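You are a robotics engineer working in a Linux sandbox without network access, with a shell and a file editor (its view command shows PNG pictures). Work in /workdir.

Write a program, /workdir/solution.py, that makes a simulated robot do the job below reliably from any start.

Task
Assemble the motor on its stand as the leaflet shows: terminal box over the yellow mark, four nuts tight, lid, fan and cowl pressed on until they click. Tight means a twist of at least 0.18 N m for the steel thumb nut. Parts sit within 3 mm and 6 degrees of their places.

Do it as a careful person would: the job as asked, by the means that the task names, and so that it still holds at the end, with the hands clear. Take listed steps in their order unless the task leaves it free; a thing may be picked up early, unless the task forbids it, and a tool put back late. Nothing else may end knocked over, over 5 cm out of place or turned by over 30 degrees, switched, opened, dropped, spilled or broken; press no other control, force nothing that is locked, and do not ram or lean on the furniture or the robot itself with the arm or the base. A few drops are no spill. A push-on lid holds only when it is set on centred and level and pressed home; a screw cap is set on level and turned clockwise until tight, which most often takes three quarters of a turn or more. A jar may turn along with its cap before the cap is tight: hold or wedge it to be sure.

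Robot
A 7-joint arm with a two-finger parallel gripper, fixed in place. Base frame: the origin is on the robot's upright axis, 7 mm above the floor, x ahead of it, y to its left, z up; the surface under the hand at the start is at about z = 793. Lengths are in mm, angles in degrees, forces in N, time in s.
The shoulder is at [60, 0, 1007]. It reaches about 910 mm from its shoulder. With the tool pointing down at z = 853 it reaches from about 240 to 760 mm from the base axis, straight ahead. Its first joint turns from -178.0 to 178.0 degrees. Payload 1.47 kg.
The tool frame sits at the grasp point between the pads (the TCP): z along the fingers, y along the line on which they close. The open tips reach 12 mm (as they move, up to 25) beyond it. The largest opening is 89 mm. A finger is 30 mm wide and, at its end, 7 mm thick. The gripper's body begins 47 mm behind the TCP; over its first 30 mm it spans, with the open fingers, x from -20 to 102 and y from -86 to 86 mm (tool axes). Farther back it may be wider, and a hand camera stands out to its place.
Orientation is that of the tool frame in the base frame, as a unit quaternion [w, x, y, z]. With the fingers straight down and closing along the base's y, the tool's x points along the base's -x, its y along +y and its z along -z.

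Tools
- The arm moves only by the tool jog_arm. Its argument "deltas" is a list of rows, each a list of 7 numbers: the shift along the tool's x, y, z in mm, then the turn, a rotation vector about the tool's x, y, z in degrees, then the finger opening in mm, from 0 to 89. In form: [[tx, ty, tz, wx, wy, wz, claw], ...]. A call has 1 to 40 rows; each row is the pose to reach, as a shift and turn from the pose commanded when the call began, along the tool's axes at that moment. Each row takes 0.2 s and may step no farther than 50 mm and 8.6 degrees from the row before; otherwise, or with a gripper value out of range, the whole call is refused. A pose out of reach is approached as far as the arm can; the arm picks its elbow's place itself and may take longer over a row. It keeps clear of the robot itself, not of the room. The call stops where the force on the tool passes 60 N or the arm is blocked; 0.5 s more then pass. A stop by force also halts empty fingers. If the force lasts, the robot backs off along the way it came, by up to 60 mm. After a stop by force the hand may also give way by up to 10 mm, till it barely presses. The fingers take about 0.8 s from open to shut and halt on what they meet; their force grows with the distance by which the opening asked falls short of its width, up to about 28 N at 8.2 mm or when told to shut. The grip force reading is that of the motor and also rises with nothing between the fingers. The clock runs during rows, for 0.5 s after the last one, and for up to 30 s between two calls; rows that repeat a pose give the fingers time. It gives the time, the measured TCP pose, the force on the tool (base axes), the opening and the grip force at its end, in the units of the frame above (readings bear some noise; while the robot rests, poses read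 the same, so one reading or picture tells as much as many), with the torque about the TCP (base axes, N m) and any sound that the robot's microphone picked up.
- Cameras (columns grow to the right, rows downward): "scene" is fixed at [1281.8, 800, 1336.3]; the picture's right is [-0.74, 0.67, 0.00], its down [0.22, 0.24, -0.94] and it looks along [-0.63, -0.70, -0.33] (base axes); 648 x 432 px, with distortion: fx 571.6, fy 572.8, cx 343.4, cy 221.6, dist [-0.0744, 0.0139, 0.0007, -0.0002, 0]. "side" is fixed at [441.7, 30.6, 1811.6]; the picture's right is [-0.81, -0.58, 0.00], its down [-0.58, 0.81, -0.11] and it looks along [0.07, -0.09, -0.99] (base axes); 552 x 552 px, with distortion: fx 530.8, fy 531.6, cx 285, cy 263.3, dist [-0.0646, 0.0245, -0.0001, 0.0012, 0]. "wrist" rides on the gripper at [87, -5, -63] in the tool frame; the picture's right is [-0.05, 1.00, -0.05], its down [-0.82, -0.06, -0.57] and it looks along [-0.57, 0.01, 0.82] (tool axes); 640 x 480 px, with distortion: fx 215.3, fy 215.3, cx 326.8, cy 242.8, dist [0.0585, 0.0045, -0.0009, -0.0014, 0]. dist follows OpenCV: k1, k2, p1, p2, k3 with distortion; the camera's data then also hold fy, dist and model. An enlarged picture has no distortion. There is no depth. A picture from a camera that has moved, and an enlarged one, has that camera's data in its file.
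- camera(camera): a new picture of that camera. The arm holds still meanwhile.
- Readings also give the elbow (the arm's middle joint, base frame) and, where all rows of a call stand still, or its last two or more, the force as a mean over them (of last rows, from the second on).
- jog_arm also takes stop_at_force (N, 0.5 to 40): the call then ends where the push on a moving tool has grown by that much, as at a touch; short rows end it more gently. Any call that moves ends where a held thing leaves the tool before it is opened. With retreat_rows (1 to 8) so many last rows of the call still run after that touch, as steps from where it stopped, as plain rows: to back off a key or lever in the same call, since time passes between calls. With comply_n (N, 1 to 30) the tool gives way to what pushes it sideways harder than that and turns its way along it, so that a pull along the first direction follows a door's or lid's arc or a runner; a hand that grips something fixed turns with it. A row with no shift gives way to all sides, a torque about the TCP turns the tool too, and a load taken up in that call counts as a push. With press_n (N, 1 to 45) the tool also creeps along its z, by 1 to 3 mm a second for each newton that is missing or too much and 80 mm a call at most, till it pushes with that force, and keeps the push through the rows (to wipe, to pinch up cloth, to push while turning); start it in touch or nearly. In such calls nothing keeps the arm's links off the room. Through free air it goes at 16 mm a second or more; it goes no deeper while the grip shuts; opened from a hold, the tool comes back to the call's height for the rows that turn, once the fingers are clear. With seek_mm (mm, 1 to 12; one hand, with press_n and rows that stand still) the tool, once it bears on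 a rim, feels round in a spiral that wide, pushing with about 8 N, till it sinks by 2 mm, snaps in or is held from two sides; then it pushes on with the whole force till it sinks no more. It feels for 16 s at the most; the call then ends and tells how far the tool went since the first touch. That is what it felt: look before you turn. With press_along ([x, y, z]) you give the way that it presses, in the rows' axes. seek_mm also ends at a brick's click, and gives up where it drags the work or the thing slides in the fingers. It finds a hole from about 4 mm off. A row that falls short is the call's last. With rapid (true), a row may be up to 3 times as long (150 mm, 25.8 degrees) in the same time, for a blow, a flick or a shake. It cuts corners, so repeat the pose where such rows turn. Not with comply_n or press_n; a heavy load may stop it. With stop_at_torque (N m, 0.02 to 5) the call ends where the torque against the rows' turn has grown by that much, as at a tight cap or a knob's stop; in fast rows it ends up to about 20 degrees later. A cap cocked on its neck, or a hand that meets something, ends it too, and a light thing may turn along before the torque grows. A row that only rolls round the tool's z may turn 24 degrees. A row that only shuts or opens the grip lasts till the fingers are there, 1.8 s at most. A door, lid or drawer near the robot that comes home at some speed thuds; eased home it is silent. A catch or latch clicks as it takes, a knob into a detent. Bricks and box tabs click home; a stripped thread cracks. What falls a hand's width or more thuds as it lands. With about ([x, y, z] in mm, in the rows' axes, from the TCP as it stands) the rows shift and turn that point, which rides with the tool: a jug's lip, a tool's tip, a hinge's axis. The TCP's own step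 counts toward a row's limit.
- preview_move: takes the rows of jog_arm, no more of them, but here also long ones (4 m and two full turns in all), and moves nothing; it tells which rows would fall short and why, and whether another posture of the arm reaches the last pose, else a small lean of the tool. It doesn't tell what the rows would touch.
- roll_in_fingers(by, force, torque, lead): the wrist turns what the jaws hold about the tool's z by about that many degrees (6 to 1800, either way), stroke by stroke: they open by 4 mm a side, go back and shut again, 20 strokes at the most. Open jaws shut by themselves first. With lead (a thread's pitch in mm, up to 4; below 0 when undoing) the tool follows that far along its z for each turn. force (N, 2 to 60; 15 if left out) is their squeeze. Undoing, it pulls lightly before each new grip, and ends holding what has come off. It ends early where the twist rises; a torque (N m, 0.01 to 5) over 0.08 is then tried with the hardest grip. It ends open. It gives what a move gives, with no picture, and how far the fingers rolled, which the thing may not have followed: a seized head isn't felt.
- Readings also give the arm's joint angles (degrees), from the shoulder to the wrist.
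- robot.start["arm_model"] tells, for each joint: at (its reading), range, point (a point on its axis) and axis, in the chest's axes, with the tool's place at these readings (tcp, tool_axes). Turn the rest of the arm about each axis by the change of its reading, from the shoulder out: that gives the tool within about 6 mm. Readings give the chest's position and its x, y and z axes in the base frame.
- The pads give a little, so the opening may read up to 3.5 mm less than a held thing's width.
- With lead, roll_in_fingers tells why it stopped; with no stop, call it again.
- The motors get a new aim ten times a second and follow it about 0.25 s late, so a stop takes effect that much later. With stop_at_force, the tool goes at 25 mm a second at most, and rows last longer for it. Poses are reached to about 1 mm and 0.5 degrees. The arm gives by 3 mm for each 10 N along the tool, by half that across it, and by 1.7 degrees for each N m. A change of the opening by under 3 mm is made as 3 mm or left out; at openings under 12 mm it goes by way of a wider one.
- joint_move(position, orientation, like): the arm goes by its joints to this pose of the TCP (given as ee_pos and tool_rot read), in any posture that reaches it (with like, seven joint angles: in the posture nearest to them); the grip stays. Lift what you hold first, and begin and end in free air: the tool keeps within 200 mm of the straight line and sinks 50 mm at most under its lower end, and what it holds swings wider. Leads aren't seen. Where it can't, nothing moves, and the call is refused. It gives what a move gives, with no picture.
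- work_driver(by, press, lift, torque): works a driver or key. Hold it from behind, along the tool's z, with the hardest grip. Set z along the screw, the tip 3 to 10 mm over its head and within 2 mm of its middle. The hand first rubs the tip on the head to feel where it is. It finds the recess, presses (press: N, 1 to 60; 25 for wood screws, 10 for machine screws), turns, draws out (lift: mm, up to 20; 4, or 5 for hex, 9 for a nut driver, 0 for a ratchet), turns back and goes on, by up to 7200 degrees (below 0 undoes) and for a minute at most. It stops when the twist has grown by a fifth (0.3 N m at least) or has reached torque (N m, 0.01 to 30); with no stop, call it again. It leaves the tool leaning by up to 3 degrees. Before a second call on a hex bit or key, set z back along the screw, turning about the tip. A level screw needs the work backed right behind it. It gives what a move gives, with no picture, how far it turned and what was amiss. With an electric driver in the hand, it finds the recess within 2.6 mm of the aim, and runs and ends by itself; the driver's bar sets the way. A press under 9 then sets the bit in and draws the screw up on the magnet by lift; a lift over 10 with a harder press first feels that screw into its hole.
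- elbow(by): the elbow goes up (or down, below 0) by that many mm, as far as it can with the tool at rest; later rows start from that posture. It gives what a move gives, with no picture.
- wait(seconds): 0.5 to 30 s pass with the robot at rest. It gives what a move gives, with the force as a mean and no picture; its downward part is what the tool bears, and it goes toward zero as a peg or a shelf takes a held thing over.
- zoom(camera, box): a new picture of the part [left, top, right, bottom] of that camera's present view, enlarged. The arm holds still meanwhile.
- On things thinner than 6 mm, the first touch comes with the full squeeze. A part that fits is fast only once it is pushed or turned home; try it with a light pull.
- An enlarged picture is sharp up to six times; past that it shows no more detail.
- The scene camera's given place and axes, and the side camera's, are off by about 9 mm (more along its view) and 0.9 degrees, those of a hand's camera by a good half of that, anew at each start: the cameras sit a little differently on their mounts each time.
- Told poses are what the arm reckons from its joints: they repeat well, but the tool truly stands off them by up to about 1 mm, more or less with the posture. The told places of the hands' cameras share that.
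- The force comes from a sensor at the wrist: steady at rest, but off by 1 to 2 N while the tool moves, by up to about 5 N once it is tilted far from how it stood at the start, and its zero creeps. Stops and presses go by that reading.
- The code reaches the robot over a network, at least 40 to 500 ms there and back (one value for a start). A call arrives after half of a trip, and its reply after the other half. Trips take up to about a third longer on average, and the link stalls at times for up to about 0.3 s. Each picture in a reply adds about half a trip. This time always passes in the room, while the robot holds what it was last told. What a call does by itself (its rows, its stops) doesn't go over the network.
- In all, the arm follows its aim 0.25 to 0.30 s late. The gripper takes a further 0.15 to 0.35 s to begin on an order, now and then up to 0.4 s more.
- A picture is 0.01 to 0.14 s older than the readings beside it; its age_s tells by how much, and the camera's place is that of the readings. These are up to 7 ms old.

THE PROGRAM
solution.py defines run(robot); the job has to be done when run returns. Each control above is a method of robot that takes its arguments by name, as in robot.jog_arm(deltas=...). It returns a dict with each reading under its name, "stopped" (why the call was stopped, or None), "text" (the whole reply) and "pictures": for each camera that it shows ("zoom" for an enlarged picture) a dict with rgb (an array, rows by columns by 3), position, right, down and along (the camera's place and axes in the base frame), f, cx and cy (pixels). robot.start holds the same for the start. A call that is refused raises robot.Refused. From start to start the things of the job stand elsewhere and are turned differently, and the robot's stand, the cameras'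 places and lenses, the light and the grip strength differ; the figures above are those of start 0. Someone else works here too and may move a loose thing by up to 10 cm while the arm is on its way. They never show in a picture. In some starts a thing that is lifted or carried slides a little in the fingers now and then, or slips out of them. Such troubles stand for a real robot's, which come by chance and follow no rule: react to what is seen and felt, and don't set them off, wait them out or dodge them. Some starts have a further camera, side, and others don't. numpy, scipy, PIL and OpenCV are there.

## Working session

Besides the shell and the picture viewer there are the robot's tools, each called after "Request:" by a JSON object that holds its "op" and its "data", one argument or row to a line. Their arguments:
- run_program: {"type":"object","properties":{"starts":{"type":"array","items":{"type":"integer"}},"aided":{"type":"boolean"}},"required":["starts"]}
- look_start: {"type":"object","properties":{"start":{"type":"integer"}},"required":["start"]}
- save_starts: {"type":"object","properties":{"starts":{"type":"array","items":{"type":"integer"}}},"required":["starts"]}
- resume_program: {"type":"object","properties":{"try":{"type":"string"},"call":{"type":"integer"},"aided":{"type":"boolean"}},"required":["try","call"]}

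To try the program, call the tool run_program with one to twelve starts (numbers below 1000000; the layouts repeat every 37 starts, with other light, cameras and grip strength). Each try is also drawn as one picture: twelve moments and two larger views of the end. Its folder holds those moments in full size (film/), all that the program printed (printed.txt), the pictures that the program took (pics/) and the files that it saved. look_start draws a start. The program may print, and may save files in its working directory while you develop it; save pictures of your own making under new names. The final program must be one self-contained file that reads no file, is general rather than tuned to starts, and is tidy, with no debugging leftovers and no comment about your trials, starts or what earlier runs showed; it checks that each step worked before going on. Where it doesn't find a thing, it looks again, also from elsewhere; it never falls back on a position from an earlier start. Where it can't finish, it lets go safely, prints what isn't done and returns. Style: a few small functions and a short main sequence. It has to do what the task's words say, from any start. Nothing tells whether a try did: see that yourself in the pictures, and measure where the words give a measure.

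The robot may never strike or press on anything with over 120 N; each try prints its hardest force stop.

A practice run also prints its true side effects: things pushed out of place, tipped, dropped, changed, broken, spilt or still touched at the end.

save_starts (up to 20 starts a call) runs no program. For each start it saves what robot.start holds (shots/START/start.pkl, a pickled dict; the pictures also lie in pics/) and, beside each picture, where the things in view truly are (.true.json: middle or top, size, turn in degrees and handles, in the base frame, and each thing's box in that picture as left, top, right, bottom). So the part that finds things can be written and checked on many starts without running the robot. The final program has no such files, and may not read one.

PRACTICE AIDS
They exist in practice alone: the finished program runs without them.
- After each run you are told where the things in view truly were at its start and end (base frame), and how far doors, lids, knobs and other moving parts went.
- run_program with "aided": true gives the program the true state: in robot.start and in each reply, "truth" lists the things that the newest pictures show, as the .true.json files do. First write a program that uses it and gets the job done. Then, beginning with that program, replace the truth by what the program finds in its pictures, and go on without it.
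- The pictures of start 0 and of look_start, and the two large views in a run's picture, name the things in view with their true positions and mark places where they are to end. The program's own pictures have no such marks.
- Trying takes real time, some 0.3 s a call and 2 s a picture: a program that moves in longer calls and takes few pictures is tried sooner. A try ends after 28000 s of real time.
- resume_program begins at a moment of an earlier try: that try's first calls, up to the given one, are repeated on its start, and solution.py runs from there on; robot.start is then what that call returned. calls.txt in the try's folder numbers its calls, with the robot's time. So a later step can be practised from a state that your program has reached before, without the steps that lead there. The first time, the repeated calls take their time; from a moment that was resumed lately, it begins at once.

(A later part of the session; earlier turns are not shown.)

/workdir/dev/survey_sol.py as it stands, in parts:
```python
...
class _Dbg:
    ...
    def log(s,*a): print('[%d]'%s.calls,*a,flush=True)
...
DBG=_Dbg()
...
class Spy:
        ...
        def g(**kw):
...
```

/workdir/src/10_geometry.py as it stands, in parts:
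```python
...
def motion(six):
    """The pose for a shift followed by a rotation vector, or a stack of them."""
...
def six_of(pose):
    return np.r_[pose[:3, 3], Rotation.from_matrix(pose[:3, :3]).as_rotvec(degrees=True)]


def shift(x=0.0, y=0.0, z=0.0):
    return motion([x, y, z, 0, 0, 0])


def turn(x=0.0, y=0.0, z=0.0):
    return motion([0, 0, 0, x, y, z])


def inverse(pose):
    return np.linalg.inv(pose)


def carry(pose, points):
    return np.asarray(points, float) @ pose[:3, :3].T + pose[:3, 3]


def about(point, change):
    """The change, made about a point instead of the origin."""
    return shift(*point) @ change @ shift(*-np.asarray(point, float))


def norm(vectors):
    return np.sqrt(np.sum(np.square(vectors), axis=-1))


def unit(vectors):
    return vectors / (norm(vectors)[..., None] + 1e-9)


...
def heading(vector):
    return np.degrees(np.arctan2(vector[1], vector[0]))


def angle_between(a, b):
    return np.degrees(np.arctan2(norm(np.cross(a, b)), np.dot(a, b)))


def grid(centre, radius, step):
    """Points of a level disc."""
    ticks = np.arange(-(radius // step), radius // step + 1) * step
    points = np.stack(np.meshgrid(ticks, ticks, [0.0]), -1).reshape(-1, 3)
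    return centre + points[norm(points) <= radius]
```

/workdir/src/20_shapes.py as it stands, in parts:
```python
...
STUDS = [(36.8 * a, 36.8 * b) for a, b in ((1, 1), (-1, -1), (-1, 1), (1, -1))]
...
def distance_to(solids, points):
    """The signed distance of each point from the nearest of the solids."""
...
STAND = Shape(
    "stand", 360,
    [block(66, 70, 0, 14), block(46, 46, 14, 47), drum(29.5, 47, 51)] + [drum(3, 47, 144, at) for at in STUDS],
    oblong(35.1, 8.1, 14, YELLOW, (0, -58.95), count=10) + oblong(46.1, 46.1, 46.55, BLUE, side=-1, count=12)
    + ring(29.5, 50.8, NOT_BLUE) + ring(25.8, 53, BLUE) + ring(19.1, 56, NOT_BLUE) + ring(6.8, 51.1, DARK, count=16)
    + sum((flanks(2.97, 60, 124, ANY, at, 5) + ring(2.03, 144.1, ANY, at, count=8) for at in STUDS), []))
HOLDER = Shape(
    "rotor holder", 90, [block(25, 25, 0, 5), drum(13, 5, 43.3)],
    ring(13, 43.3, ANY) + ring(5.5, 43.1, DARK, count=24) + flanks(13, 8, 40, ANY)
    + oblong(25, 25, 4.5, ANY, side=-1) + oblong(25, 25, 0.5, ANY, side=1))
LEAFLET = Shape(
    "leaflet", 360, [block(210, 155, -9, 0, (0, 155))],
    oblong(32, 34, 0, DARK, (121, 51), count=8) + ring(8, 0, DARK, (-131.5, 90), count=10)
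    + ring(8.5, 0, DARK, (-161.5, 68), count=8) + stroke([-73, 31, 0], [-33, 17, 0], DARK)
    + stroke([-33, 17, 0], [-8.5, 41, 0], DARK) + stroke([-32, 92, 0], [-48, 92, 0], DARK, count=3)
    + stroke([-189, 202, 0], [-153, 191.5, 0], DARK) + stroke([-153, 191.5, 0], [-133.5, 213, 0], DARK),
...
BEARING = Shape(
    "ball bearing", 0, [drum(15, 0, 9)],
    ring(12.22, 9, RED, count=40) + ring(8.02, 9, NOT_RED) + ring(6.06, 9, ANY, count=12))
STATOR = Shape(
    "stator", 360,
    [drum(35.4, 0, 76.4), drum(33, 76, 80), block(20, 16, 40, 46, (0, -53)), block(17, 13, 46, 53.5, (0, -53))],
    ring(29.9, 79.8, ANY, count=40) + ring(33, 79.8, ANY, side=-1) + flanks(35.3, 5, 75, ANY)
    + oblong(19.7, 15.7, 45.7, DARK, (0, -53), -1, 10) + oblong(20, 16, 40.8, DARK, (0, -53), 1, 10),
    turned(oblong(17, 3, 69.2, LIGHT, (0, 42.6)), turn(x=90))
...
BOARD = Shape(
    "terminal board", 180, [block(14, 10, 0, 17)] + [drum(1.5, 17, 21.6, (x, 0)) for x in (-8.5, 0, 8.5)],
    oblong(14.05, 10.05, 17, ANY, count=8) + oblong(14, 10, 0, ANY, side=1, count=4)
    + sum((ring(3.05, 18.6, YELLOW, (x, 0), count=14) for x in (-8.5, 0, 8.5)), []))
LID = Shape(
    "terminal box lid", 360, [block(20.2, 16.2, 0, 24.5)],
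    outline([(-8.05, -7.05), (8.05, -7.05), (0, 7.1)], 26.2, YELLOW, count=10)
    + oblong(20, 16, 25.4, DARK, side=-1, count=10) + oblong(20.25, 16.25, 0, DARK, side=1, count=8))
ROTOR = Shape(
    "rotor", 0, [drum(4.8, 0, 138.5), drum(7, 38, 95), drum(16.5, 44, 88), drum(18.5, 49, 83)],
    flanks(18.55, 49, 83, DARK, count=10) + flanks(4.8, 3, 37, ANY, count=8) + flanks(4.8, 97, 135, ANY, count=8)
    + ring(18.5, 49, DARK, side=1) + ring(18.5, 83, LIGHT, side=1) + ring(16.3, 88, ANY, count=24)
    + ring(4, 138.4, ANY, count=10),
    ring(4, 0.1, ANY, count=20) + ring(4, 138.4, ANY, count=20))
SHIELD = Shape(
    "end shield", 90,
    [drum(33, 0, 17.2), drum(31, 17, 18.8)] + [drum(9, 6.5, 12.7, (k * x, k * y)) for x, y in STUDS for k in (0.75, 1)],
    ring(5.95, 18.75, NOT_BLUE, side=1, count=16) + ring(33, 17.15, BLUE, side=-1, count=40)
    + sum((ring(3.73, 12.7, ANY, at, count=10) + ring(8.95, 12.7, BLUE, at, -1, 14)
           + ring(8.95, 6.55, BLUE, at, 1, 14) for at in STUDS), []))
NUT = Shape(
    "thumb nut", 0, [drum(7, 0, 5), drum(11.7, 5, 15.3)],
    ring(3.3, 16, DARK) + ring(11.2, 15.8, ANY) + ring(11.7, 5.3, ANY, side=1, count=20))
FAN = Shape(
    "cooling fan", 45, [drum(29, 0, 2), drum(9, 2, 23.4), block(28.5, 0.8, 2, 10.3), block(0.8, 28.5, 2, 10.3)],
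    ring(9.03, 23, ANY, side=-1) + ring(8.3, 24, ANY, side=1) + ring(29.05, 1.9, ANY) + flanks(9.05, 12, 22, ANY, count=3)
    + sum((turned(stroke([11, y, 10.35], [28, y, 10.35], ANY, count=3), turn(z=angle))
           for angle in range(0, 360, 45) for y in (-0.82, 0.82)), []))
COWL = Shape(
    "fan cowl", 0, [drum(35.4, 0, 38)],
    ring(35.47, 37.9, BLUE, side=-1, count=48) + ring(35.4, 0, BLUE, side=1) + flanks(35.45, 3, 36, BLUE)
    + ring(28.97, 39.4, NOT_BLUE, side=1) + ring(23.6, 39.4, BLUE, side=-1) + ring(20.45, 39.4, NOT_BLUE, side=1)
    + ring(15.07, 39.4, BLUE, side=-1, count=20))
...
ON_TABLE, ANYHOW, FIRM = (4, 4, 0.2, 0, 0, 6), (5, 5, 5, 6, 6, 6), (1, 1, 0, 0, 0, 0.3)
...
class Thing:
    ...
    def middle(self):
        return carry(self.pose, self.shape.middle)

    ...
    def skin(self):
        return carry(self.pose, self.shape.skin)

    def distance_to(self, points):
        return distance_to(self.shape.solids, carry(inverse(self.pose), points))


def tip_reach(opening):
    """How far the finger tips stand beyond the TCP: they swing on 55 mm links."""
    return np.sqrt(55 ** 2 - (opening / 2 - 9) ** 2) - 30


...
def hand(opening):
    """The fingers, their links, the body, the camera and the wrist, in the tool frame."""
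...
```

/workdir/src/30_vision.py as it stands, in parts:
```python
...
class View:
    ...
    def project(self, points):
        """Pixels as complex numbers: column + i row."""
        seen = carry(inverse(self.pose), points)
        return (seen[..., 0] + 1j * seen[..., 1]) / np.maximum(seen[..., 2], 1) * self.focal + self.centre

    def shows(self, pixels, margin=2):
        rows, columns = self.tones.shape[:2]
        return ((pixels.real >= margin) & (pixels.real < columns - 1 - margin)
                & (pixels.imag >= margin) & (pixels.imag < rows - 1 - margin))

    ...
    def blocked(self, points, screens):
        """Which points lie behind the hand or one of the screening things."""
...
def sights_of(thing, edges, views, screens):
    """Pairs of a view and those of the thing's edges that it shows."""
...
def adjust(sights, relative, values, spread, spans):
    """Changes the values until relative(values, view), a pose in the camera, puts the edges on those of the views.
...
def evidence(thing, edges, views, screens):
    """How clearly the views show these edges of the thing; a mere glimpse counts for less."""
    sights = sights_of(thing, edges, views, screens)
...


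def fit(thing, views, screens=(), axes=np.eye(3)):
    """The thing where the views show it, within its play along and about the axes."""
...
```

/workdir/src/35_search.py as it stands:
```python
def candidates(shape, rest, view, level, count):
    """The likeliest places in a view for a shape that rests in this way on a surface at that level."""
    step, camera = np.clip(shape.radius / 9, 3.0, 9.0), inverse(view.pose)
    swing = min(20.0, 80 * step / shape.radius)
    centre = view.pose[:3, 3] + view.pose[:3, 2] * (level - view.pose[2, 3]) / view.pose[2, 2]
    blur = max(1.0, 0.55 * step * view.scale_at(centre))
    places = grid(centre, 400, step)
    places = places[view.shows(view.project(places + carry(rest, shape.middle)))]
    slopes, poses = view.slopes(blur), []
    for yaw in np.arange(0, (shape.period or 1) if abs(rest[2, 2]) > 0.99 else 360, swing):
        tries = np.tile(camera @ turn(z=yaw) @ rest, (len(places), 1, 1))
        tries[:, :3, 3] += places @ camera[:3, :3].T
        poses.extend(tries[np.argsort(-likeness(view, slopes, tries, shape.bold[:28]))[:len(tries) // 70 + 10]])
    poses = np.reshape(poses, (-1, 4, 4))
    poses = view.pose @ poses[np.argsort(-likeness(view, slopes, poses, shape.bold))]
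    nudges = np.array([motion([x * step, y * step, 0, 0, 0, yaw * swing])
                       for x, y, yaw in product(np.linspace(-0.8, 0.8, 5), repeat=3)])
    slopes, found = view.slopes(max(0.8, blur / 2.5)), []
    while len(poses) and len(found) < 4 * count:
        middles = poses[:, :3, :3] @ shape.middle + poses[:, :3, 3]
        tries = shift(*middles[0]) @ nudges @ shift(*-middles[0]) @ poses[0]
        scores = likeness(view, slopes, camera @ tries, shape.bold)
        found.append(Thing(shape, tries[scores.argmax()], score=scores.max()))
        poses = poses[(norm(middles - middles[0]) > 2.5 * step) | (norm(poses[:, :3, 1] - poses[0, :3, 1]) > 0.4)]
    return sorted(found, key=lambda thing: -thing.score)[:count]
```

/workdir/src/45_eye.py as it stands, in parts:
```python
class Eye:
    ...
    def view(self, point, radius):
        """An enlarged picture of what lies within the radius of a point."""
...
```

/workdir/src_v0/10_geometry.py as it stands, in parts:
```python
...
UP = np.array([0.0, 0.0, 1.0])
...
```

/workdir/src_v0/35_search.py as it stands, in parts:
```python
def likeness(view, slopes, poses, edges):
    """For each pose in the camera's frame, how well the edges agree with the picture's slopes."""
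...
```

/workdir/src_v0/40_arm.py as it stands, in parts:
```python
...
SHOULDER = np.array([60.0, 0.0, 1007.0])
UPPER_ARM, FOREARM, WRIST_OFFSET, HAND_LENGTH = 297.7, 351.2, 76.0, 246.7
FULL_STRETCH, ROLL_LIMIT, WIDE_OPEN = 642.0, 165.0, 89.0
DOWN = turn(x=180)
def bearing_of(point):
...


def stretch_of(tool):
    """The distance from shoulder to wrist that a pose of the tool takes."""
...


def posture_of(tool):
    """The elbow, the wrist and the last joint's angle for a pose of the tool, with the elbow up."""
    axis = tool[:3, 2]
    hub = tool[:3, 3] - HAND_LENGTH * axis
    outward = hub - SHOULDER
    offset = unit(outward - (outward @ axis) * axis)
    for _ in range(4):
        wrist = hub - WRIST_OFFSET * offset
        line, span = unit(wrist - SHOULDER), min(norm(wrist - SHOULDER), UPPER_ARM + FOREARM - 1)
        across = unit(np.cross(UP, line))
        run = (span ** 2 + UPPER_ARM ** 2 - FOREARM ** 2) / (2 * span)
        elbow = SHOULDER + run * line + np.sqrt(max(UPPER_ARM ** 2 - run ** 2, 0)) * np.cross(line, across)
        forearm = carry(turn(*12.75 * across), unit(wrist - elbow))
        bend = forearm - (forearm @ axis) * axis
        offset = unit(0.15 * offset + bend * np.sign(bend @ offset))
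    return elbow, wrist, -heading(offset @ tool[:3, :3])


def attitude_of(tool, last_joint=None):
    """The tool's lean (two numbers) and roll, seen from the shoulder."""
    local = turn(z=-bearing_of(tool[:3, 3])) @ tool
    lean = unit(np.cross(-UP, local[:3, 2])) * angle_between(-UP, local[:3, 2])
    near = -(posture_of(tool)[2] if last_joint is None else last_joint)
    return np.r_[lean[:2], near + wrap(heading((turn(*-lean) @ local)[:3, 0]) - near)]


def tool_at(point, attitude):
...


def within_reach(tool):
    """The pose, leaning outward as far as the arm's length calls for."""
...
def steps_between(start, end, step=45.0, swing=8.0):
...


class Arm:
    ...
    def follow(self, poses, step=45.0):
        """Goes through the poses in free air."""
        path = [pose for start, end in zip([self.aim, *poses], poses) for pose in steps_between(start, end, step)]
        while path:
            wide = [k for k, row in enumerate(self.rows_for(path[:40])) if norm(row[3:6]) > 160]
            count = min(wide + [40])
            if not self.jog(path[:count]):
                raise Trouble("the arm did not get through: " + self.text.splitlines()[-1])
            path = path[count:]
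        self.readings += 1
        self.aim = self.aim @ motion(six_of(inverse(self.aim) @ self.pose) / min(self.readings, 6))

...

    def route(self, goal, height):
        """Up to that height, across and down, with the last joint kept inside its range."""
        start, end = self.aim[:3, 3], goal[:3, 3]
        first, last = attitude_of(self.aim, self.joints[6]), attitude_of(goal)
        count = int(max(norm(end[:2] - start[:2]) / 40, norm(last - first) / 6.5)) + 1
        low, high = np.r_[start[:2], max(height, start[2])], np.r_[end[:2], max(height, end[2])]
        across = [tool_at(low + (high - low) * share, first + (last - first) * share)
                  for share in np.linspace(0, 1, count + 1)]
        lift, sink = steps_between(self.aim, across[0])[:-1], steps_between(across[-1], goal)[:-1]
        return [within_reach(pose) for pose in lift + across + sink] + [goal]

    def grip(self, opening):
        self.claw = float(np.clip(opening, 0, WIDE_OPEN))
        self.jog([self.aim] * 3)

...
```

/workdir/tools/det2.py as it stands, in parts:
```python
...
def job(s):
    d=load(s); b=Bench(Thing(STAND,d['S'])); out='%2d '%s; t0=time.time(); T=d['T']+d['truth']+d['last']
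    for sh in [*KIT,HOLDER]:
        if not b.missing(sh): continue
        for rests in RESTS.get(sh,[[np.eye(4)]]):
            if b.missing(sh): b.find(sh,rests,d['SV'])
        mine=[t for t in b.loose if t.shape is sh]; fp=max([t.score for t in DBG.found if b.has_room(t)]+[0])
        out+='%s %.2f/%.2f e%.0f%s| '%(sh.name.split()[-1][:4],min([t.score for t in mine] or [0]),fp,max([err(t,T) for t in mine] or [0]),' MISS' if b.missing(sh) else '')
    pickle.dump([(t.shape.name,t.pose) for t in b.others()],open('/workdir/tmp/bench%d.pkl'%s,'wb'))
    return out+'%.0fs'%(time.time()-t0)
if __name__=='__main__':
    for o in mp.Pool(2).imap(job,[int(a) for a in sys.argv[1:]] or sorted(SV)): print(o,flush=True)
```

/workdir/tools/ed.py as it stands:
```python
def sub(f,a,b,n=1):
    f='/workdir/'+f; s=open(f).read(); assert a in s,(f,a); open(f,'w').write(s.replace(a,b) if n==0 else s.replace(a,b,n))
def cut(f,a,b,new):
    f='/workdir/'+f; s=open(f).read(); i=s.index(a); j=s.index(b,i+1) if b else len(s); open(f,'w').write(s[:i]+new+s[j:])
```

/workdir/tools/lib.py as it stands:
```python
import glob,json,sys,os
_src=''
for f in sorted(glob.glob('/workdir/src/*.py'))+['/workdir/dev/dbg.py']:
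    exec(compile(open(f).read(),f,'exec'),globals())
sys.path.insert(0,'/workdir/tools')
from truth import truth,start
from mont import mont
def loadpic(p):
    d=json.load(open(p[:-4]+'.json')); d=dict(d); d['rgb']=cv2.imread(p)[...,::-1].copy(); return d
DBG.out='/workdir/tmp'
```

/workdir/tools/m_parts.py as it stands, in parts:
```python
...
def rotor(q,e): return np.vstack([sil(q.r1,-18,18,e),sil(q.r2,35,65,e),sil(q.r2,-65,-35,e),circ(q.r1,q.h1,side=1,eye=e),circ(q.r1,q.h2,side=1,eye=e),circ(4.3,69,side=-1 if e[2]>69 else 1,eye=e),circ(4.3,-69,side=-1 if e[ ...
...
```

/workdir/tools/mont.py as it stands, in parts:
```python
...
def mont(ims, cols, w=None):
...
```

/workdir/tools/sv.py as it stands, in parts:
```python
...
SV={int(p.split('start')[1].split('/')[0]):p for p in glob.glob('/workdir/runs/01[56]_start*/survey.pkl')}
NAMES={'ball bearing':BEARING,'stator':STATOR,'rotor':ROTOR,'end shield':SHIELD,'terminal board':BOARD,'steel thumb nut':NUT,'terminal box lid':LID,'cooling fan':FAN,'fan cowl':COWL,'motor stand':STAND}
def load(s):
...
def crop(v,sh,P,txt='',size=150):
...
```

View /workdir/tmp/a.jpg

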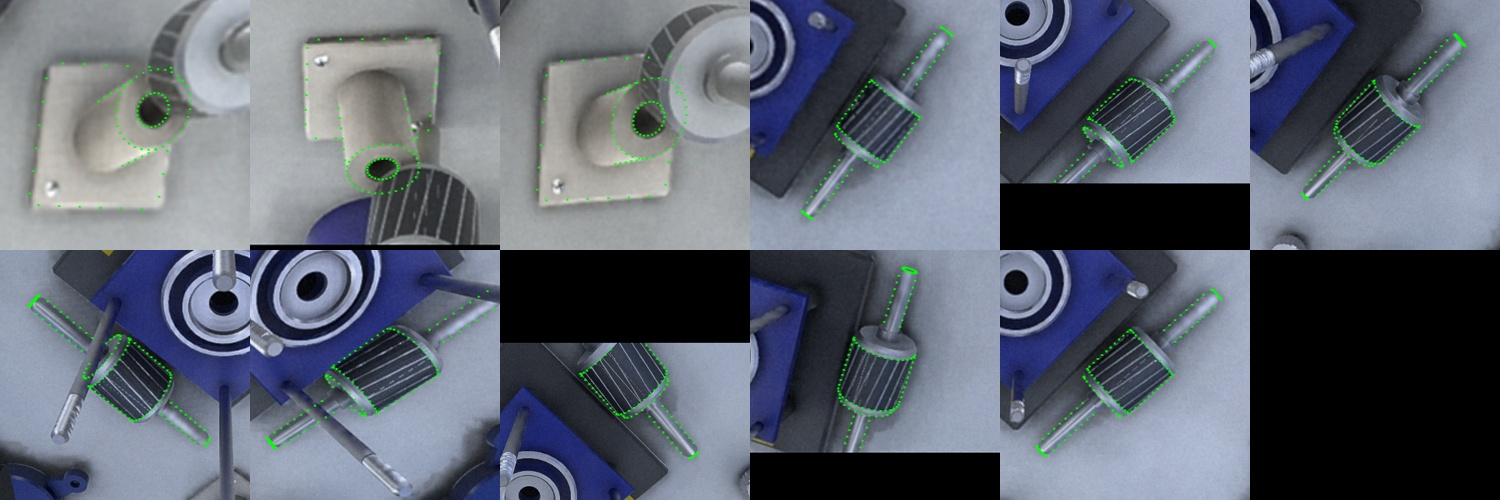

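```bash
cd /workdir && python3 - <<'E'
exec(open('/workdir/tools/ed.py').read())
f='src/35_search.py'
sub(f,'def candidates(shape, rest, view, level, count):','def candidates(shape, rest, view, level, count, screens=()):')
cut(f,'    poses = np.reshape(',None,'''    poses = np.reshape(poses, (-1, 4, 4))
    poses = view.pose @ poses[np.argsort(-likeness(view, slopes, poses, shape.bold))]
    nudges = motion([[x * step, y * step, 0, 0, 0, yaw * swing] for x, y, yaw in product(np.linspace(-0.8, 0.8, 5), repeat=3)])
    slopes, found = view.slopes(max(0.8, blur / 2.5)), []
    while len(poses) and len(found) < 3 * count:
        middles = poses[:, :3, :3] @ shape.middle + poses[:, :3, 3]
        alike = norm(middles - middles[0]) < 2.5 * step
        if not view.blocked(middles[:1], screens)[0]:
            tries = shift(*middles[0]) @ nudges @ shift(*-middles[0]) @ poses[0]
            scores = likeness(view, slopes, camera @ tries, shape.bold)
            found.append(Thing(shape, tries[scores.argmax()], score=scores.max()))
            alike &= norm(poses[:, :3, 1] - poses[0, :3, 1]) < 0.4
        poses = poses[~alike]
    return best_first(found)[:count]


def best_first(things):
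    return sorted(things, key=lambda thing: -thing.score)
''')
sub(f,'len(tries) // 70 + 10','len(tries) // 50 + 10')
f='src/40_arm.py'
sub(f,'''    """The elbow, the wrist and the last joint's angle for a pose of the tool, with the elbow up."""''','''    """The elbow, the wrist and the last two joints' angles for a pose of the tool, with the elbow up."""''')
sub(f,'''        forearm = carry(turn(*12.75 * across), unit(wrist - elbow))
''','''        forearm = unit(wrist - elbow + FOREARM_CRANK * np.cross(across, wrist - elbow))
''')
sub(f,'UPPER_ARM, FOREARM, WRIST_OFFSET, HAND_LENGTH = 297.7, 351.2, 76.0, 246.7','UPPER_ARM, FOREARM, FOREARM_CRANK, WRIST_OFFSET, HAND_LENGTH = 297.7, 351.2, 0.2263, 76.0, 246.7')
sub(f,'return elbow, wrist, -heading(offset @ tool[:3, :3])','return elbow, wrist, heading([forearm @ axis, forearm @ offset]), -heading(offset @ tool[:3, :3])')
sub(f,'posture_of(tool)[2]','posture_of(tool)[3]',0)
sub(f,'''        self.readings += 1
        self.aim = self.aim @ motion(six_of(inverse(self.aim) @ self.pose) / min(self.readings, 6))''','''        miss = six_of(inverse(self.aim) @ self.pose)
        self.readings = min(self.readings + 1, 5) if norm(miss[:3]) < 1 else 1
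        self.aim = self.aim @ motion(miss / self.readings)''')
cut(f,'    def route(','    def grip(','''    def route(self, goal, height):
        """Poses up to that height, across and down, with the last joint kept inside its range."""
        start, end = self.aim[:3, 3], goal[:3, 3]
        first, last = attitude_of(self.aim, self.joints[6]), attitude_of(goal)
        count = int(max(norm(end[:2] - start[:2]) / 36, norm(last - first) / 6.5)) + 1
        low, high = np.r_[start[:2], max(height, start[2])], np.r_[end[:2], max(height, end[2])]
        across = [tool_at(low + (high - low) * share, first + (last - first) * share)
                  for share in np.linspace(0, 1, count + 1)]
        lift, sink = steps_between(self.aim, across[0])[:-1], steps_between(across[-1], goal)[:-1]
        return [[within_reach(pose) for pose in leg] for leg in (lift, across, sink)]

''')
E
cat > src/38_bench.py <<'E'
# ---------------------------------------------------------------- what is on the bench

KIT = {LEAFLET: 1, STATOR: 1, SHIELD: 1, COWL: 1, BEARING: 2, LID: 1, BOARD: 1, FAN: 1, HOLDER: 1, NUT: 4, ROTOR: 1}
LYING = shift(z=18.5) @ turn(y=90) @ shift(z=-66)
LEANING = [shift(z=5 + 66 * np.cos(np.radians(lean))) @ turn(y=lean) @ shift(z=-66) for lean in range(0, 80, 14)]
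RESTS = {LEAFLET: [([turn(x=60)], ON_TABLE)], ROTOR: [([LYING], ON_TABLE), (LEANING, ANYHOW)]}
SEEN, SURE = 0.22, 0.33


def right_way_round(rotor, views, screens):
    """The rotor or its reverse, whichever has the ends of its shaft where the views show them."""
    reverse = replace(rotor, pose=rotor.pose @ about([0, 0, 66], turn(y=180)))
    DBG.log('ends', [round(evidence(way, ROTOR.fine, views, screens), 2) for way in (rotor, reverse)])  #DBG
    return max(rotor, reverse, key=lambda way: evidence(way, ROTOR.fine, views, screens))


class Bench:
    """The stand with the parts put on it (motor), and the other things round it (loose)."""

    def __init__(self, stand):
        self.level, self.motor, self.loose = stand.pose[2, 3], [stand], []
        self.used = [stand.middle[:2]]

    def others(self, *left_out):
        return [thing for thing in self.motor + self.loose if thing not in left_out]

    def all_of(self, shape):
        return [thing for thing in self.others() if thing.shape is shape]

    def missing(self, shape):
        return KIT[shape] - len(self.all_of(shape))

    def has_room(self, thing):
        return all(other.distance_to(thing.skin).min() > -4 and norm(other.middle - thing.middle) > 12
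                   for other in self.others())

    def find(self, shape, rests, play, views):
        """Adds what the views show of a kind of thing."""
        hunches = [replace(hunch, play=play) for view, rest in product(views, rests)
                   for hunch in candidates(shape, rest, view, self.level, KIT[shape] + 2, self.others())]
        for _ in range(self.missing(shape)):
            hunches = best_first(hunch for hunch in hunches if hunch.score > SEEN and self.has_room(hunch))
            found = best_first(fit(hunch, views, self.others()) for hunch in hunches[:3 + len(rests)])
            DBG.found = found  #DBG
            self.loose += [thing for thing in found if thing.score > SURE and self.has_room(thing)][:1]

    def update(self, views):
        """Forgets the things that the views show to be gone, and looks for all that are missing."""
        for thing in list(self.loose):
            shown = sum(len(edges) for _, edges in sights_of(thing, thing.shape.bold, views, self.others(thing)))
            if thing.shape not in (LEAFLET, HOLDER) and shown > 0.35 * len(thing.shape.bold):
                found = fit(thing, views, self.others(thing))
                self.loose = [other for other in self.loose if other is not thing] + [found] * (found.score > SEEN)
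        for shape in KIT:
            for rests, play in RESTS.get(shape, [([np.eye(4)], ON_TABLE)]):
                if self.missing(shape):
                    self.find(shape, rests, play, views)
        self.used += [thing.middle[:2] for thing in self.loose if thing.score > 0.45]

    def free_places(self, part):
        """Poses for the part on bare table, between places where things have been seen and within easy reach."""
        hull = cv2.convexHull(np.float32(self.used))
        spots = np.array([spot for spot in grid(self.motor[0].pose[:3, 3], 420, 12)
                          if 300 < norm((spot - SHOULDER)[:2]) < 660 and cv2.pointPolygonTest(hull, spot[:2], True) > 10])
        room = np.min([other.distance_to(spots + 10 * UP) - other.middle[2] / 2 + self.level / 2
                       for other in self.others(part)], axis=0)
        merit = np.minimum(room - part.shape.radius, 30) - 0.02 * norm(spots - part.middle)
        rest, places = LYING if part.shape is ROTOR else np.eye(4), []
        for _ in range(4):
            spot = spots[merit.argmax()]
            places += [shift(*spot) @ turn(z=yaw + bearing_of(spot)) @ rest for yaw in range(0, 360, 30)]
            merit[norm(spots - spot) < 50] = -np.inf
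        return [place for place in places
                if all(other.distance_to(carry(place, part.shape.skin)).min() > 6 for other in self.others(part))]
E
cat > src/50_plan.py <<'E'
# ---------------------------------------------------------------- planning grasps

GAP = 4.0
STEEP, SLANTED = (0, 10, -10, 20, -20), (30, -30, 38, -38, 45, -45, 52, -52, 60, -60)
ROUND, SQUARE = range(0, 360, 15), range(0, 360, 90)


@dataclass
class Grasp:
    """The tool's pose in the frame of a part, and the part's width between the fingers."""
    pose: np.ndarray
    width: float
    tilt: float
    cost: float


def grasps(width, level, floor, yaws, tilts=STEEP + SLANTED, offsets=(0,), depth=0.0, cost=0.0):
    """Grasps with the finger tips at that level of the part's axis, or depth beyond, and no corner below floor."""
    found = []
    for yaw, tilt, offset in product(yaws, tilts, offsets):
        corner = np.sign(tilt) * max(0, 15 - (level - floor) / (abs(np.sin(np.radians(tilt))) + 1e-6))
        pose = turn(z=yaw) @ shift(offset, 0, level) @ turn(y=tilt) @ DOWN @ shift(-corner, 0, depth - tip_reach(width))
        found.append(Grasp(pose, width, tilt, cost + abs(offset) / 20))
    return found


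ACROSS = [sign * tilt for sign in (1, -1) for tilt in (30, 45, 55, 65, 75, 85)]
GRASPS = {
    BEARING: grasps(30, 3.2, 1.3, ROUND),
    STATOR: grasps(70.8, 50, 30, ROUND) + grasps(70.8, 62, 30, ROUND, SLANTED, cost=0.5),
    BOARD: grasps(28, 8, 2, (90, 270), offsets=(0, 4, -4)) + grasps(20, 8, 2, (0, 180)),
    LID: grasps(40.3, 11, 2, (90, 270), offsets=(0, 6, -6)) + grasps(32.3, 11, 2, (0, 180)),
    ROTOR: grasps(9.6, 108, 0, ROUND, STEEP) + grasps(37, 66, 0, ROUND, ACROSS, depth=8)
    + grasps(9.6, 114, 0, ROUND, ACROSS, depth=7, cost=12),
    SHIELD: grasps(66, 8, 2, SQUARE),
    NUT: grasps(23.7, 8.5, 2, ROUND, SLANTED) + grasps(23.7, 8.5, 7.5, ROUND, STEEP),
    FAN: grasps(18, 13, 11.5, ROUND),
    COWL: grasps(70.8, 20, 3, ROUND),
}


def strain(tool):
    """How awkward a pose of the tool is for the arm; infinite where it is out of reach."""
    if not 140 < stretch_of(tool) <= FULL_STRETCH or tool[2, 2] > -0.1:
        return np.inf
    _, _, bend, roll = posture_of(tool)
    if abs(roll) > ROLL_LIMIT or not 12 < bend < 150:
        return np.inf
    lean = angle_between(tool[:3, 2], -UP)
    return (roll / 130) ** 2 + lean / 10 + (lean / 40) ** 2 + 12 * abs(tool[2, 1])


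def clearance(tool, opening, points, level):
    """How far the hand and the wrist stay from the points and the table, with a margin that grows toward the wrist."""
    shape = hand(round(opening))
    local = carry(inverse(tool), points)
    local = local[np.all(np.abs(local - [30, 0, -120]) < [115, 120, 195], axis=1)]
    gaps = distance_to(shape.solids, local) + 0.05 * np.minimum(local[:, 2] + 25, 0)
    table = carry(tool, shape.skin)[:, 2] - level + 0.05 * np.minimum(shape.skin[:, 2] + 25, 0)
    elbow, wrist, _, _ = posture_of(tool)
    joints = [norm(points[::7] - joint).min() - 70 for joint in (wrist, 0.7 * wrist + 0.3 * elbow)]
    return min(gaps.min(initial=25), 6 * (table.min() - 0.3), *joints)


def crowding(tool, opening, points, level):
    gap = clearance(tool, opening, points, level)
    return np.inf if gap < 0.4 else 0.5 * max(0, 4 - gap) ** 2 + 0.15 * max(0, 10 - gap)


def plan(bench, part, choices, places, ways=()):
    """The best of the grasps for taking the part to one of the places, with that place, or None.

    ways are further motions of the part, in the frame of its place, that the arm has to be able to make.
    """
    around = np.concatenate([thing.skin for thing in bench.others(part)])
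    best, least, tried = None, np.inf, 0
    for cost, grasp in cheapest((strain(part.pose @ grasp.pose) + grasp.cost, grasp) for grasp in choices):
        if cost >= least or tried > 25:
            break
        opening = grasp.width and grasp.width + 2 * GAP
        cost += crowding(part.pose @ grasp.pose, opening, around, bench.level)
        if cost >= least or clearance(part.pose @ grasp.pose, opening, part.skin, 0) < 1:
            continue
        tried += best is not None
        for more, place in cheapest((strain(place @ grasp.pose), place) for place in places):
            if cost + more >= least:
                break
            more += crowding(place @ grasp.pose, opening, around, bench.level)
            if cost + more < least and all(strain(tool) + crowding(tool, grasp.width, around, bench.level) < np.inf
                                           for tool in (place @ way @ grasp.pose for way in ways)):
                best, least = (grasp, place), cost + more
    DBG.cost = least  #DBG
    return best


def cheapest(pairs):
    return sorted((pair for pair in pairs if pair[0] < np.inf), key=lambda pair: pair[0])


def turns_of(shape, pose):
    """All the poses in which a shape looks the same as in this one."""
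    return [pose @ turn(z=yaw) for yaw in range(0, 360, shape.period if shape.period > 45 else 15)]
E
cat > src/55_seats.py <<'E'
# ---------------------------------------------------------------- the job

@dataclass
class Seat:
    """Where a part belongs on its base, how high over it the two are lined up, and whether it clicks home."""
    shape: Shape
    base: Shape
    at: tuple
    hover: float
    clicks: bool = False


NUT_SEATS = [Seat(NUT, STAND, (*at, 140), 22) for at in STUDS]
BODY = [Seat(BEARING, STAND, (0, 0, 51), 28), Seat(STATOR, STAND, (0, 0, 48), 28),
        Seat(BOARD, STATOR, (0, -53, 46), 40), Seat(LID, STATOR, (0, -53, 46.5), 40, clicks=True),
        Seat(ROTOR, STAND, (0, 0, 22), 115), Seat(BEARING, ROTOR, (0, 0, 94.5), 64), Seat(SHIELD, STAND, (0, 0, 121.3), 50)]
COVERS = [Seat(FAN, ROTOR, (0, 0, 122.5), 50, clicks=True), Seat(COWL, SHIELD, (0, 0, 13.3), 45, clicks=True)]
IN_HOLDER = Seat(ROTOR, HOLDER, (0, 0, 5.5), 55)
E
python3 - <<'E'
exec(open('/workdir/tools/ed.py').read())
cut('tools/det2.py','    for sh in [*KIT','        mine=','''    for sh in KIT:
        for rests,play in RESTS.get(sh,[([np.eye(4)],ON_TABLE)]):
            if b.missing(sh): b.find(sh,rests,play,d['SV'])
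        if sh is ROTOR and not b.missing(sh): b.loose[-1]=right_way_round(b.loose[-1],d['SV'],b.others(b.loose[-1]))
''')
E
time OMP_NUM_THREADS=1 python3 tools/det2.py; grep ends tmp/log.txt | tail -16 | tr '\n' ' '
```

```text
 3 leaf 0.88/0.00 e22| stat 0.64/0.24 e1| shie 0.46/0.00 e1| cowl 0.43/0.00 e0| bear 0.67/0.00 e2| lid 0.62/0.00 e1| boar 0.57/0.00 e0| fan 0.55/0.00 e2| hold 0.69/0.00 e-1| nut 0.60/0.40 e1| roto 0.52/0.00 e0| 63s
 6 leaf 0.83/0.21 e24| stat 0.72/0.00 e1| shie 0.46/0.00 e1| cowl 0.38/0.00 e2| bear 0.57/0.00 e2| lid 0.56/0.00 e1| boar 0.66/0.00 e1| fan 0.60/0.30 e1| hold 0.75/0.00 e-1| nut 0.66/0.57 e2| roto 0.54/0.16 e3| 86s
 7 leaf 0.85/0.11 e22| stat 0.66/0.00 e1| shie 0.45/0.00 e1| cowl 0.44/0.00 e1| bear 0.70/0.00 e1| lid 0.71/0.27 e1| boar 0.60/0.00 e1| fan 0.57/0.25 e0| hold 0.62/0.00 e-1| nut 0.59/0.24 e2| roto 0.55/0.00 e1| 60s
 8 leaf 0.85/0.06 e23| stat 0.75/0.20 e1| shie 0.46/0.00 e0| cowl 0.44/0.00 e1| bear 0.68/0.00 e1| lid 0.72/0.00 e1| boar 0.67/0.24 e1| fan 0.57/0.27 e1| hold 0.70/0.00 e-1| nut 0.57/0.31 e1| roto 0.50/0.17 e1| 61s
14 leaf 0.87/0.24 e22| stat 0.71/0.00 e1| shie 0.47/0.00 e0| cowl 0.49/0.00 e0| bear 0.67/0.00 e1| lid 0.65/0.00 e0| boar 0.66/0.00 e1| fan 0.56/0.00 e1| hold 0.62/0.00 e-1| nut 0.67/0.34 e1| roto 0.51/0.00 e1| 60s
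16 leaf 0.82/0.10 e23| stat 0.62/0.27 e2| shie 0.35/0.00 e3| cowl 0.00/0.33 e0 MISS| bear 0.61/0.00 e3| lid 0.67/0.00 e3| boar 0.64/0.00 e2| fan 0.57/0.00 e2| hold 0.68/0.00 e-1| nut 0.54/0.30 e3| roto 0.51/0.15 e2| 58s
17 leaf 0.83/0.18 e-1| stat 0.77/0.28 e0| shie 0.50/0.00 e0| cowl 0.50/0.00 e0| bear 0.66/0.00 e1| lid 0.71/0.00 e0| boar 0.67/0.00 e1| fan 0.58/0.27 e1| hold 0.70/0.00 e-1| nut 0.67/0.26 e1| roto 0.47/0.13 e1| 55s
21 leaf 0.85/0.36 e22| stat 0.70/0.00 e1| shie 0.55/0.00 e0| cowl 0.51/0.00 e1| bear 0.72/0.00 e0| lid 0.70/0.00 e1| boar 0.71/0.00 e0| fan 0.65/0.00 e0| hold 0.74/0.00 e-1| nut 0.78/0.00 e1| roto 0.55/0.13 e0| 61s
22 leaf 0.85/0.00 e-1| stat 0.66/0.33 e1| shie 0.51/0.00 e1| cowl 0.55/0.00 e0| bear 0.71/0.00 e1| lid 0.71/0.00 e1| boar 0.68/0.00 e0| fan 0.65/0.23 e1| hold 0.66/0.00 e-1| nut 0.60/0.24 e2| roto 0.53/0.16 e0| 56s
25 leaf 0.86/0.22 e22| stat 0.73/0.00 e0| shie 0.49/0.00 e0| cowl 0.46/0.00 e0| bear 0.68/0.00 e1| lid 0.73/0.15 e1| boar 0.66/0.00 e0| fan 0.59/0.00 e0| hold 0.67/0.00 e-1| nut 0.64/0.39 e1| roto 0.54/0.28 e0| 56s
27 leaf 0.85/0.39 e22| stat 0.69/0.30 e0| shie 0.52/0.00 e0| cowl 0.52/0.00 e2| bear 0.67/0.23 e1| lid 0.70/0.00 e1| boar 0.61/0.00 e1| fan 0.59/0.00 e1| hold 0.71/0.00 e-1| nut 0.57/0.51 e2| roto 0.58/0.00 e0| 55s
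29 leaf 0.88/0.19 e23| stat 0.70/0.00 e0| shie 0.47/0.00 e1| cowl 0.44/0.00 e1| bear 0.64/0.00 e1| lid 0.52/0.00 e2| boar 0.64/0.00 e1| fan 0.54/0.00 e1| hold 0.73/0.00 e-1| nut 0.71/0.54 e2| roto 0.48/0.19 e1| 80s
30 leaf 0.82/0.45 e-1| stat 0.73/0.00 e1| shie 0.46/0.00 e1| cowl 0.45/0.00 e1| bear 0.62/0.00 e1| lid 0.70/0.00 e1| boar 0.65/0.00 e1| fan 0.58/0.00 e1| hold 0.62/0.00 e-1| nut 0.58/0.44 e1| roto 0.43/0.00 e1| 55s
31 leaf 0.85/0.15 e23| stat 0.72/0.00 e1| shie 0.45/0.00 e1| cowl 0.55/0.00 e1| bear 0.71/0.00 e2| lid 0.61/0.00 e2| boar 0.67/0.00 e2| fan 0.60/0.26 e1| hold 0.00/0.22 e0 MISS| nut 0.72/0.51 e3| roto 0.00/0.28 e0 MISS| 80s
32 leaf 0.86/0.04 e22| stat 0.73/0.34 e2| shie 0.45/0.00 e2| cowl 0.40/0.00 e0| bear 0.64/0.00 e2| lid 0.61/0.00 e2| boar 0.62/0.00 e1| fan 0.57/0.00 e1| hold 0.75/0.00 e-1| nut 0.57/0.51 e2| roto 0.57/0.00 e2| 54s
35 leaf 0.88/0.45 e23| stat 0.72/0.00 e1| shie 0.47/0.00 e1| cowl 0.47/0.00 e1| bear 0.64/0.00 e1| lid 0.72/0.00 e1| boar 0.61/0.00 e1| fan 0.57/0.00 e0| hold 0.68/0.19 e-1| nut 0.55/0.30 e2| roto 0.54/0.00 e1| 52s
[0] ends [-0.05, 0.22] [0] ends [0.19, 0.02] [0] ends [0.39, -0.02] [0] ends [-0.04, 0.47] [0] ends [-0.04, 0.36] [0] ends [0.23, 0.03] [0] ends [0.06, 0.21] [0] ends [0.01, 0.24] [0] ends [0.26, -0.07] [0] ends [0.16, 0.09] [0] ends [0.36, 0.07] [0] ends [0.51, 0.09] [0] ends [0.22, -0.05] [0] ends [0.55, -0.11] [0] ends [0.31, 0.04] 
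real	8m29.359s
user	15m30.900s
sys	0m51.721s
```

```bash
cd /workdir && rm tmp/a.jpg; python3 - <<'E'
exec(open('/workdir/tools/sv.py').read())
DBG.quiet=1
SH={s.name:s for s in [*KIT,STAND]}
ims=[]
for s in (6,27,29,30,31,32,3,25):
    d=load(s); B=[Thing(SH[n],P) for n,P in pickle.load(open('/workdir/tmp/bench%d.pkl'%s,'rb'))]
    b=Bench(B[0]); b.loose=[t for t in B[1:] if t.shape is not ROTOR]
    H=[(h,v) for v in d['SV'] for h in candidates(NUT,np.eye(4),v,b.level,3,b.others()) if b.has_room(h)]
    H.sort(key=lambda x:-x[0].score)
    for h,v in H[:2]:
        f=fit(h,d['SV'],b.others()); ims.append(crop(v,NUT,f.pose,'%d %.2f %.2f'%(s,h.score,f.score),160))
cv2.imwrite('/workdir/tmp/a.jpg',mont(ims,8))
for s in sorted(SV):
    d=load(s); V=d['V'][:6]; t=[t for t in d['truth'] if t['name']=='motor stand'][0]
    e0=[round(evidence(Thing(STAND,d['S']),STAND.bold,[v],[]),2) for v in V]
    print(s,(d['S'][:3,3]-[*t['centre'][:2],t['foot_top_z'][0]]).round(1),six_of(d['c']).round(1),e0,round(V[1].picture['f']),round(start(s)['pictures']['wrist']['f']))
E
```

```text
3 [-0.5  0.6  0.2] [-5.5  0.2  5.2  0.5  0.   0.4] [0.51, 0.6, 0.5, 0.57, 0.56, 0.55] 634 228Traceback (most recent call last):
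  File "<stdin>", line 14, in <module>
IndexError: list index out of range
```

View /workdir/tmp/a.jpg

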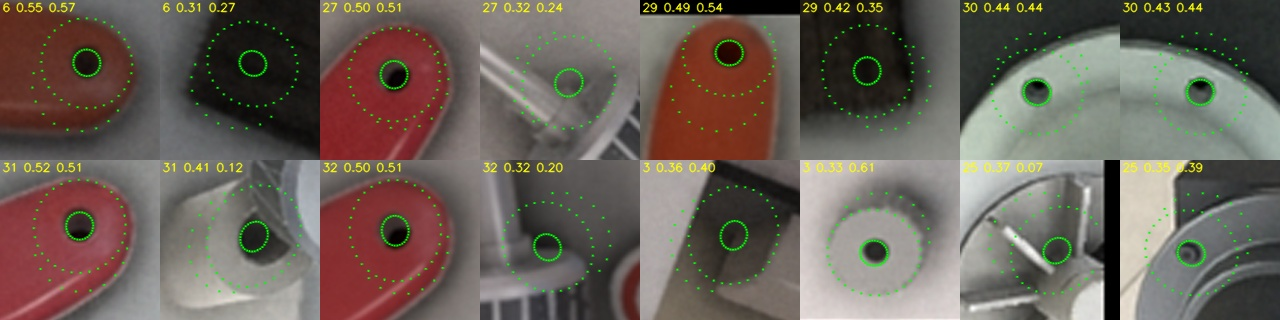

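```bash
cd /workdir && python3 - <<'E'
exec(open('/workdir/tools/sv.py').read())
DBG.quiet=1
for s in sorted(SV):
    d=load(s); V=d['V'][:6]; t=[t for t in d['truth']+d['last']+d['T'] if t['name']=='motor stand'][0]
    e0=[round(evidence(Thing(STAND,d['S']),STAND.bold,[v],[]),2) for v in V]
    tr=[*t['centre'][:2],t['foot_top_z'][0]]
    print(s,(d['S'][:3,3]-tr).round(1),six_of(d['c']).round(1),e0,round(start(s)['pictures']['wrist']['f']), np.abs([six_of(inverse(d['S'])@fit(Thing(STAND,d['S'],(2,2,0,0,0,1)),[v]).pose)[:2] for v in V]).max(1).round(1))
E
```

```text
3 [-0.5  0.6  0.2] [-5.5  0.2  5.2  0.5  0.   0.4] [0.51, 0.6, 0.5, 0.57, 0.56, 0.55] 228 [0.4 0.  0.1 0.1 0.3 0.2]
6 [-0.4  0.3 -0.8] [-1.1  0.9 -9.3 -0.6 -0.1 -0.8] [0.47, 0.59, 0.57, 0.51, 0.51, 0.47] 194 [1.4 0.  0.  0.  0.6 0. ]
7 [ 0.   0.9 -0.4] [-1.1  2.7  1.2 -0.3  0.2  0.1] [0.59, 0.61, 0.6, 0.57, 0.58, 0.59] 197 [0.7 0.4 0.  0.1 0.4 0.2]
8 [-0.3  0.7 -0.4] [ 1.6  0.6  3.6 -0.1 -0.1 -0.3] [0.59, 0.61, 0.63, 0.61, 0.58, 0.62] 198 [0.3 0.  0.  0.  0.  0.2]
14 [-0.1 -0.1  0.2] [-4.8 -1.2  2.8 -0.3 -0.   0.2] [0.55, 0.63, 0.54, 0.6, 0.63, 0.61] 214 [0.3 0.1 0.2 0.2 0.2 0.3]
16 [-0.7 -0.6 -0.6] [ -0.9   0.5 -11.   -0.2   0.1   0.3] [0.49, 0.59, 0.51, 0.54, 0.55, 0.56] 184 [0.4 0.5 0.1 0.3 0.2 0.2]
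17 [ 0.8 -0.5  0.7] [  1.1  -3.5 -14.6   0.6  -0.3  -0.2] [0.5, 0.67, 0.56, 0.63, 0.64, 0.6] 216 [0.8 0.1 0.1 0.1 0.2 0.1]
21 [-0.1  0.4 -0. ] [-5.   3.  -6.8 -0.2  0.2 -0.1] [0.62, 0.67, 0.61, 0.65, 0.65, 0.66] 231 [0.  0.  0.1 0.  0.  0. ]
22 [-0.1  0.5 -1.2] [-2.9 -1.2 -1.3  0.   0.6 -0.3] [0.58, 0.62, 0.6, 0.61, 0.59, 0.54] 290 [0.5 0.2 0.  0.2 0.2 0. ]
25 [ 0.6 -0.2  0.8] [ 1.9 -4.1  4.2 -0.3  0.4  0. ] [0.53, 0.62, 0.6, 0.59, 0.55, 0.63] 203 [0.7 0.3 0.1 0.  0.7 0. ]
27 [ 0.7 -0.2 -0.8] [ 0.3  1.   2.9  0.2 -0.  -0.5] [0.59, 0.59, 0.59, 0.54, 0.53, 0.58] 223 [0.3 0.1 0.1 0.1 0.1 0. ]
29 [-0.1 -0.3  0.1] [ 1.  -0.7 -5.3 -0.5 -0.   0.2] [0.51, 0.57, 0.53, 0.53, 0.54, 0.59] 259 [0.8 0.3 0.8 0.4 0.1 0.1]
30 [-0.5  0.2  0.4] [ 7.5 -1.1 -7.7  0.4  0.2 -0.6] [0.57, 0.57, 0.55, 0.59, 0.54, 0.65] 218 [0.3 0.5 0.1 0.  0.2 0.1]
31 [ 0.1 -1.1  0.8] [ 4.7  2.6  6.8 -0.   0.6 -0.5] [0.57, 0.64, 0.6, 0.57, 0.52, 0.62] 302 [1.1 0.2 0.8 0.1 0.1 0.1]
32 [ 0.  -0.8 -0.3] [-3.8 -5.9 -8.3 -0.   0.2 -0.2] [0.53, 0.6, 0.57, 0.54, 0.47, 0.6] 251 [0.7 0.  0.9 0.1 0.1 0. ]
35 [ 0.2 -0.5 -0.4] [-2.2  1.7  6.3 -0.2  0.2 -0. ] [0.5, 0.59, 0.53, 0.61, 0.57, 0.59] 244 [0.  0.  0.  0.1 0.3 0. ]
```

```bash
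cd /workdir && cat > tools/cal2.py <<'E'
exec(open('/workdir/tools/sv.py').read())
DBG.quiet=1
import multiprocessing as mp
SH={s.name:s for s in [*KIT,STAND]}
INV={v:k for k,v in NAMES.items()}
def errs(d,B):
    T=d['truth']+d['last']+d['T']; E=[]
    for t in B:
        if t.shape in (BEARING,NUT,FAN,BOARD,LID):
            for v in d['SV']:
                if v.shows(v.project(t.middle),25):
                    f=fit(t,[v],[o for o in B if o is not t])
                    if f.score>0.45: E.append(min(norm((f.middle-o['centre'])[:2]) for o in T if o['name']==INV[t.shape]))
    return 'err %.2f'%np.sqrt(np.mean(np.square(E)))
def job(s):
    d=load(s); B=[Thing(SH[n],P) for n,P in pickle.load(open('/workdir/tmp/bench%d.pkl'%s,'rb'))]; out='%d %s %s'%(s,six_of(d['c']).round(1),errs(d,B))
    S=d['S']; V=d['V']
    sights=sights_of(B[0],STAND.edges,V,B[1:]); t=[t for t in d['truth']+d['last']+d['T'] if t['name']=='motor stand'][0]
    for fs in (0,2):
        x=adjust(sights,lambda g,view: np.diag([1+g[12]/100,1+g[12]/100,1,1])@inverse(view.pose@motion(g[6:12]))@S@motion(g[:6]),np.zeros(13),[20,20,20,0,0,10,9,9,9,1,1,1,fs],(2,2,1.5,1,1,0.7,0.7))
        old=[(v.pose,v.focal) for v in V]
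        for v in V: v.pose=v.pose@motion(x[6:12]); v.focal*=1+x[12]/100
        out+='\n    n%d %s dz %.1f %s'%(len(sights),x[6:].round(2),S[2,3]+x[2]-t['foot_top_z'][0],errs(d,[replace(b,pose=shift(z=x[2])@b.pose) for b in B]))
        for v,o in zip(V,old): v.pose,v.focal=o
    return out
if __name__=='__main__':
    for o in mp.Pool(2).imap(job,[16,6,17,31,32,22,29,21]): print(o,flush=True)
E
time OMP_NUM_THREADS=1 python3 tools/cal2.py
```

```text
16 [ -0.9   0.5 -11.   -0.2   0.1   0.3] err 2.57
    n9 [-0.57  0.75  0.31  0.27  0.18  0.1   0.  ] dz -0.5 err 1.88
    n9 [-0.56  0.89 -0.72  0.33  0.17  0.13  0.75] dz -0.8 err 2.00
6 [-1.1  0.9 -9.3 -0.6 -0.1 -0.8] err 1.70
    n8 [-0.04 -0.09  0.02 -0.01  0.02 -0.04  0.  ] dz -0.8 err 1.64
    n8 [-0.23  0.13 -0.2   0.04  0.06 -0.    0.1 ] dz -0.8 err 1.46
17 [  1.1  -3.5 -14.6   0.6  -0.3  -0.2] err 0.68
    n9 [-0.13 -0.04 -0.03 -0.02  0.04  0.02  0.  ] dz 0.8 err 0.84
    n9 [-0.27 -0.09 -0.5  -0.01  0.08  0.03  0.38] dz 0.6 err 0.85
31 [ 4.7  2.6  6.8 -0.   0.6 -0.5] err 2.01
    n9 [ 0.43  0.14  0.5   0.11 -0.1  -0.07  0.  ] dz 0.4 err 1.59
    n9 [ 0.42 -0.12 -0.03  0.08 -0.09 -0.07  0.4 ] dz 0.1 err 1.64
32 [-3.8 -5.9 -8.3 -0.   0.2 -0.2] err 1.36
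    n9 [ 0.24 -0.53 -0.19 -0.16 -0.08 -0.    0.  ] dz -0.2 err 1.27
    n9 [-0.05 -0.24 -1.01 -0.    0.01 -0.01  0.87] dz -0.7 err 1.48
22 [-2.9 -1.2 -1.3  0.   0.6 -0.3] err 0.78
    n9 [-0.02  0.04 -0.11 -0.01  0.    0.01  0.  ] dz -1.0 err 0.81
    n9 [-0.18  0.21 -0.87  0.06  0.05  0.    0.54] dz -1.1 err 0.98
29 [ 1.  -0.7 -5.3 -0.5 -0.   0.2] err 1.34
    n9 [-0.09 -0.24  0.18 -0.03  0.02  0.03  0.  ] dz -0.1 err 1.24
    n9 [-0.53 -0.59  0.22 -0.02  0.13  0.09  0.33] dz -0.8 err 1.13
21 [-5.   3.  -6.8 -0.2  0.2 -0.1] err 0.57
    n9 [-0.03  0.07  0.03  0.02  0.01  0.    0.  ] dz 0.0 err 0.56
    n9 [-0.11  0.2  -0.26  0.06  0.03  0.01  0.2 ] dz 0.0 err 0.59
real	0m30.284s
user	0m50.586s
sys	0m8.335s
```

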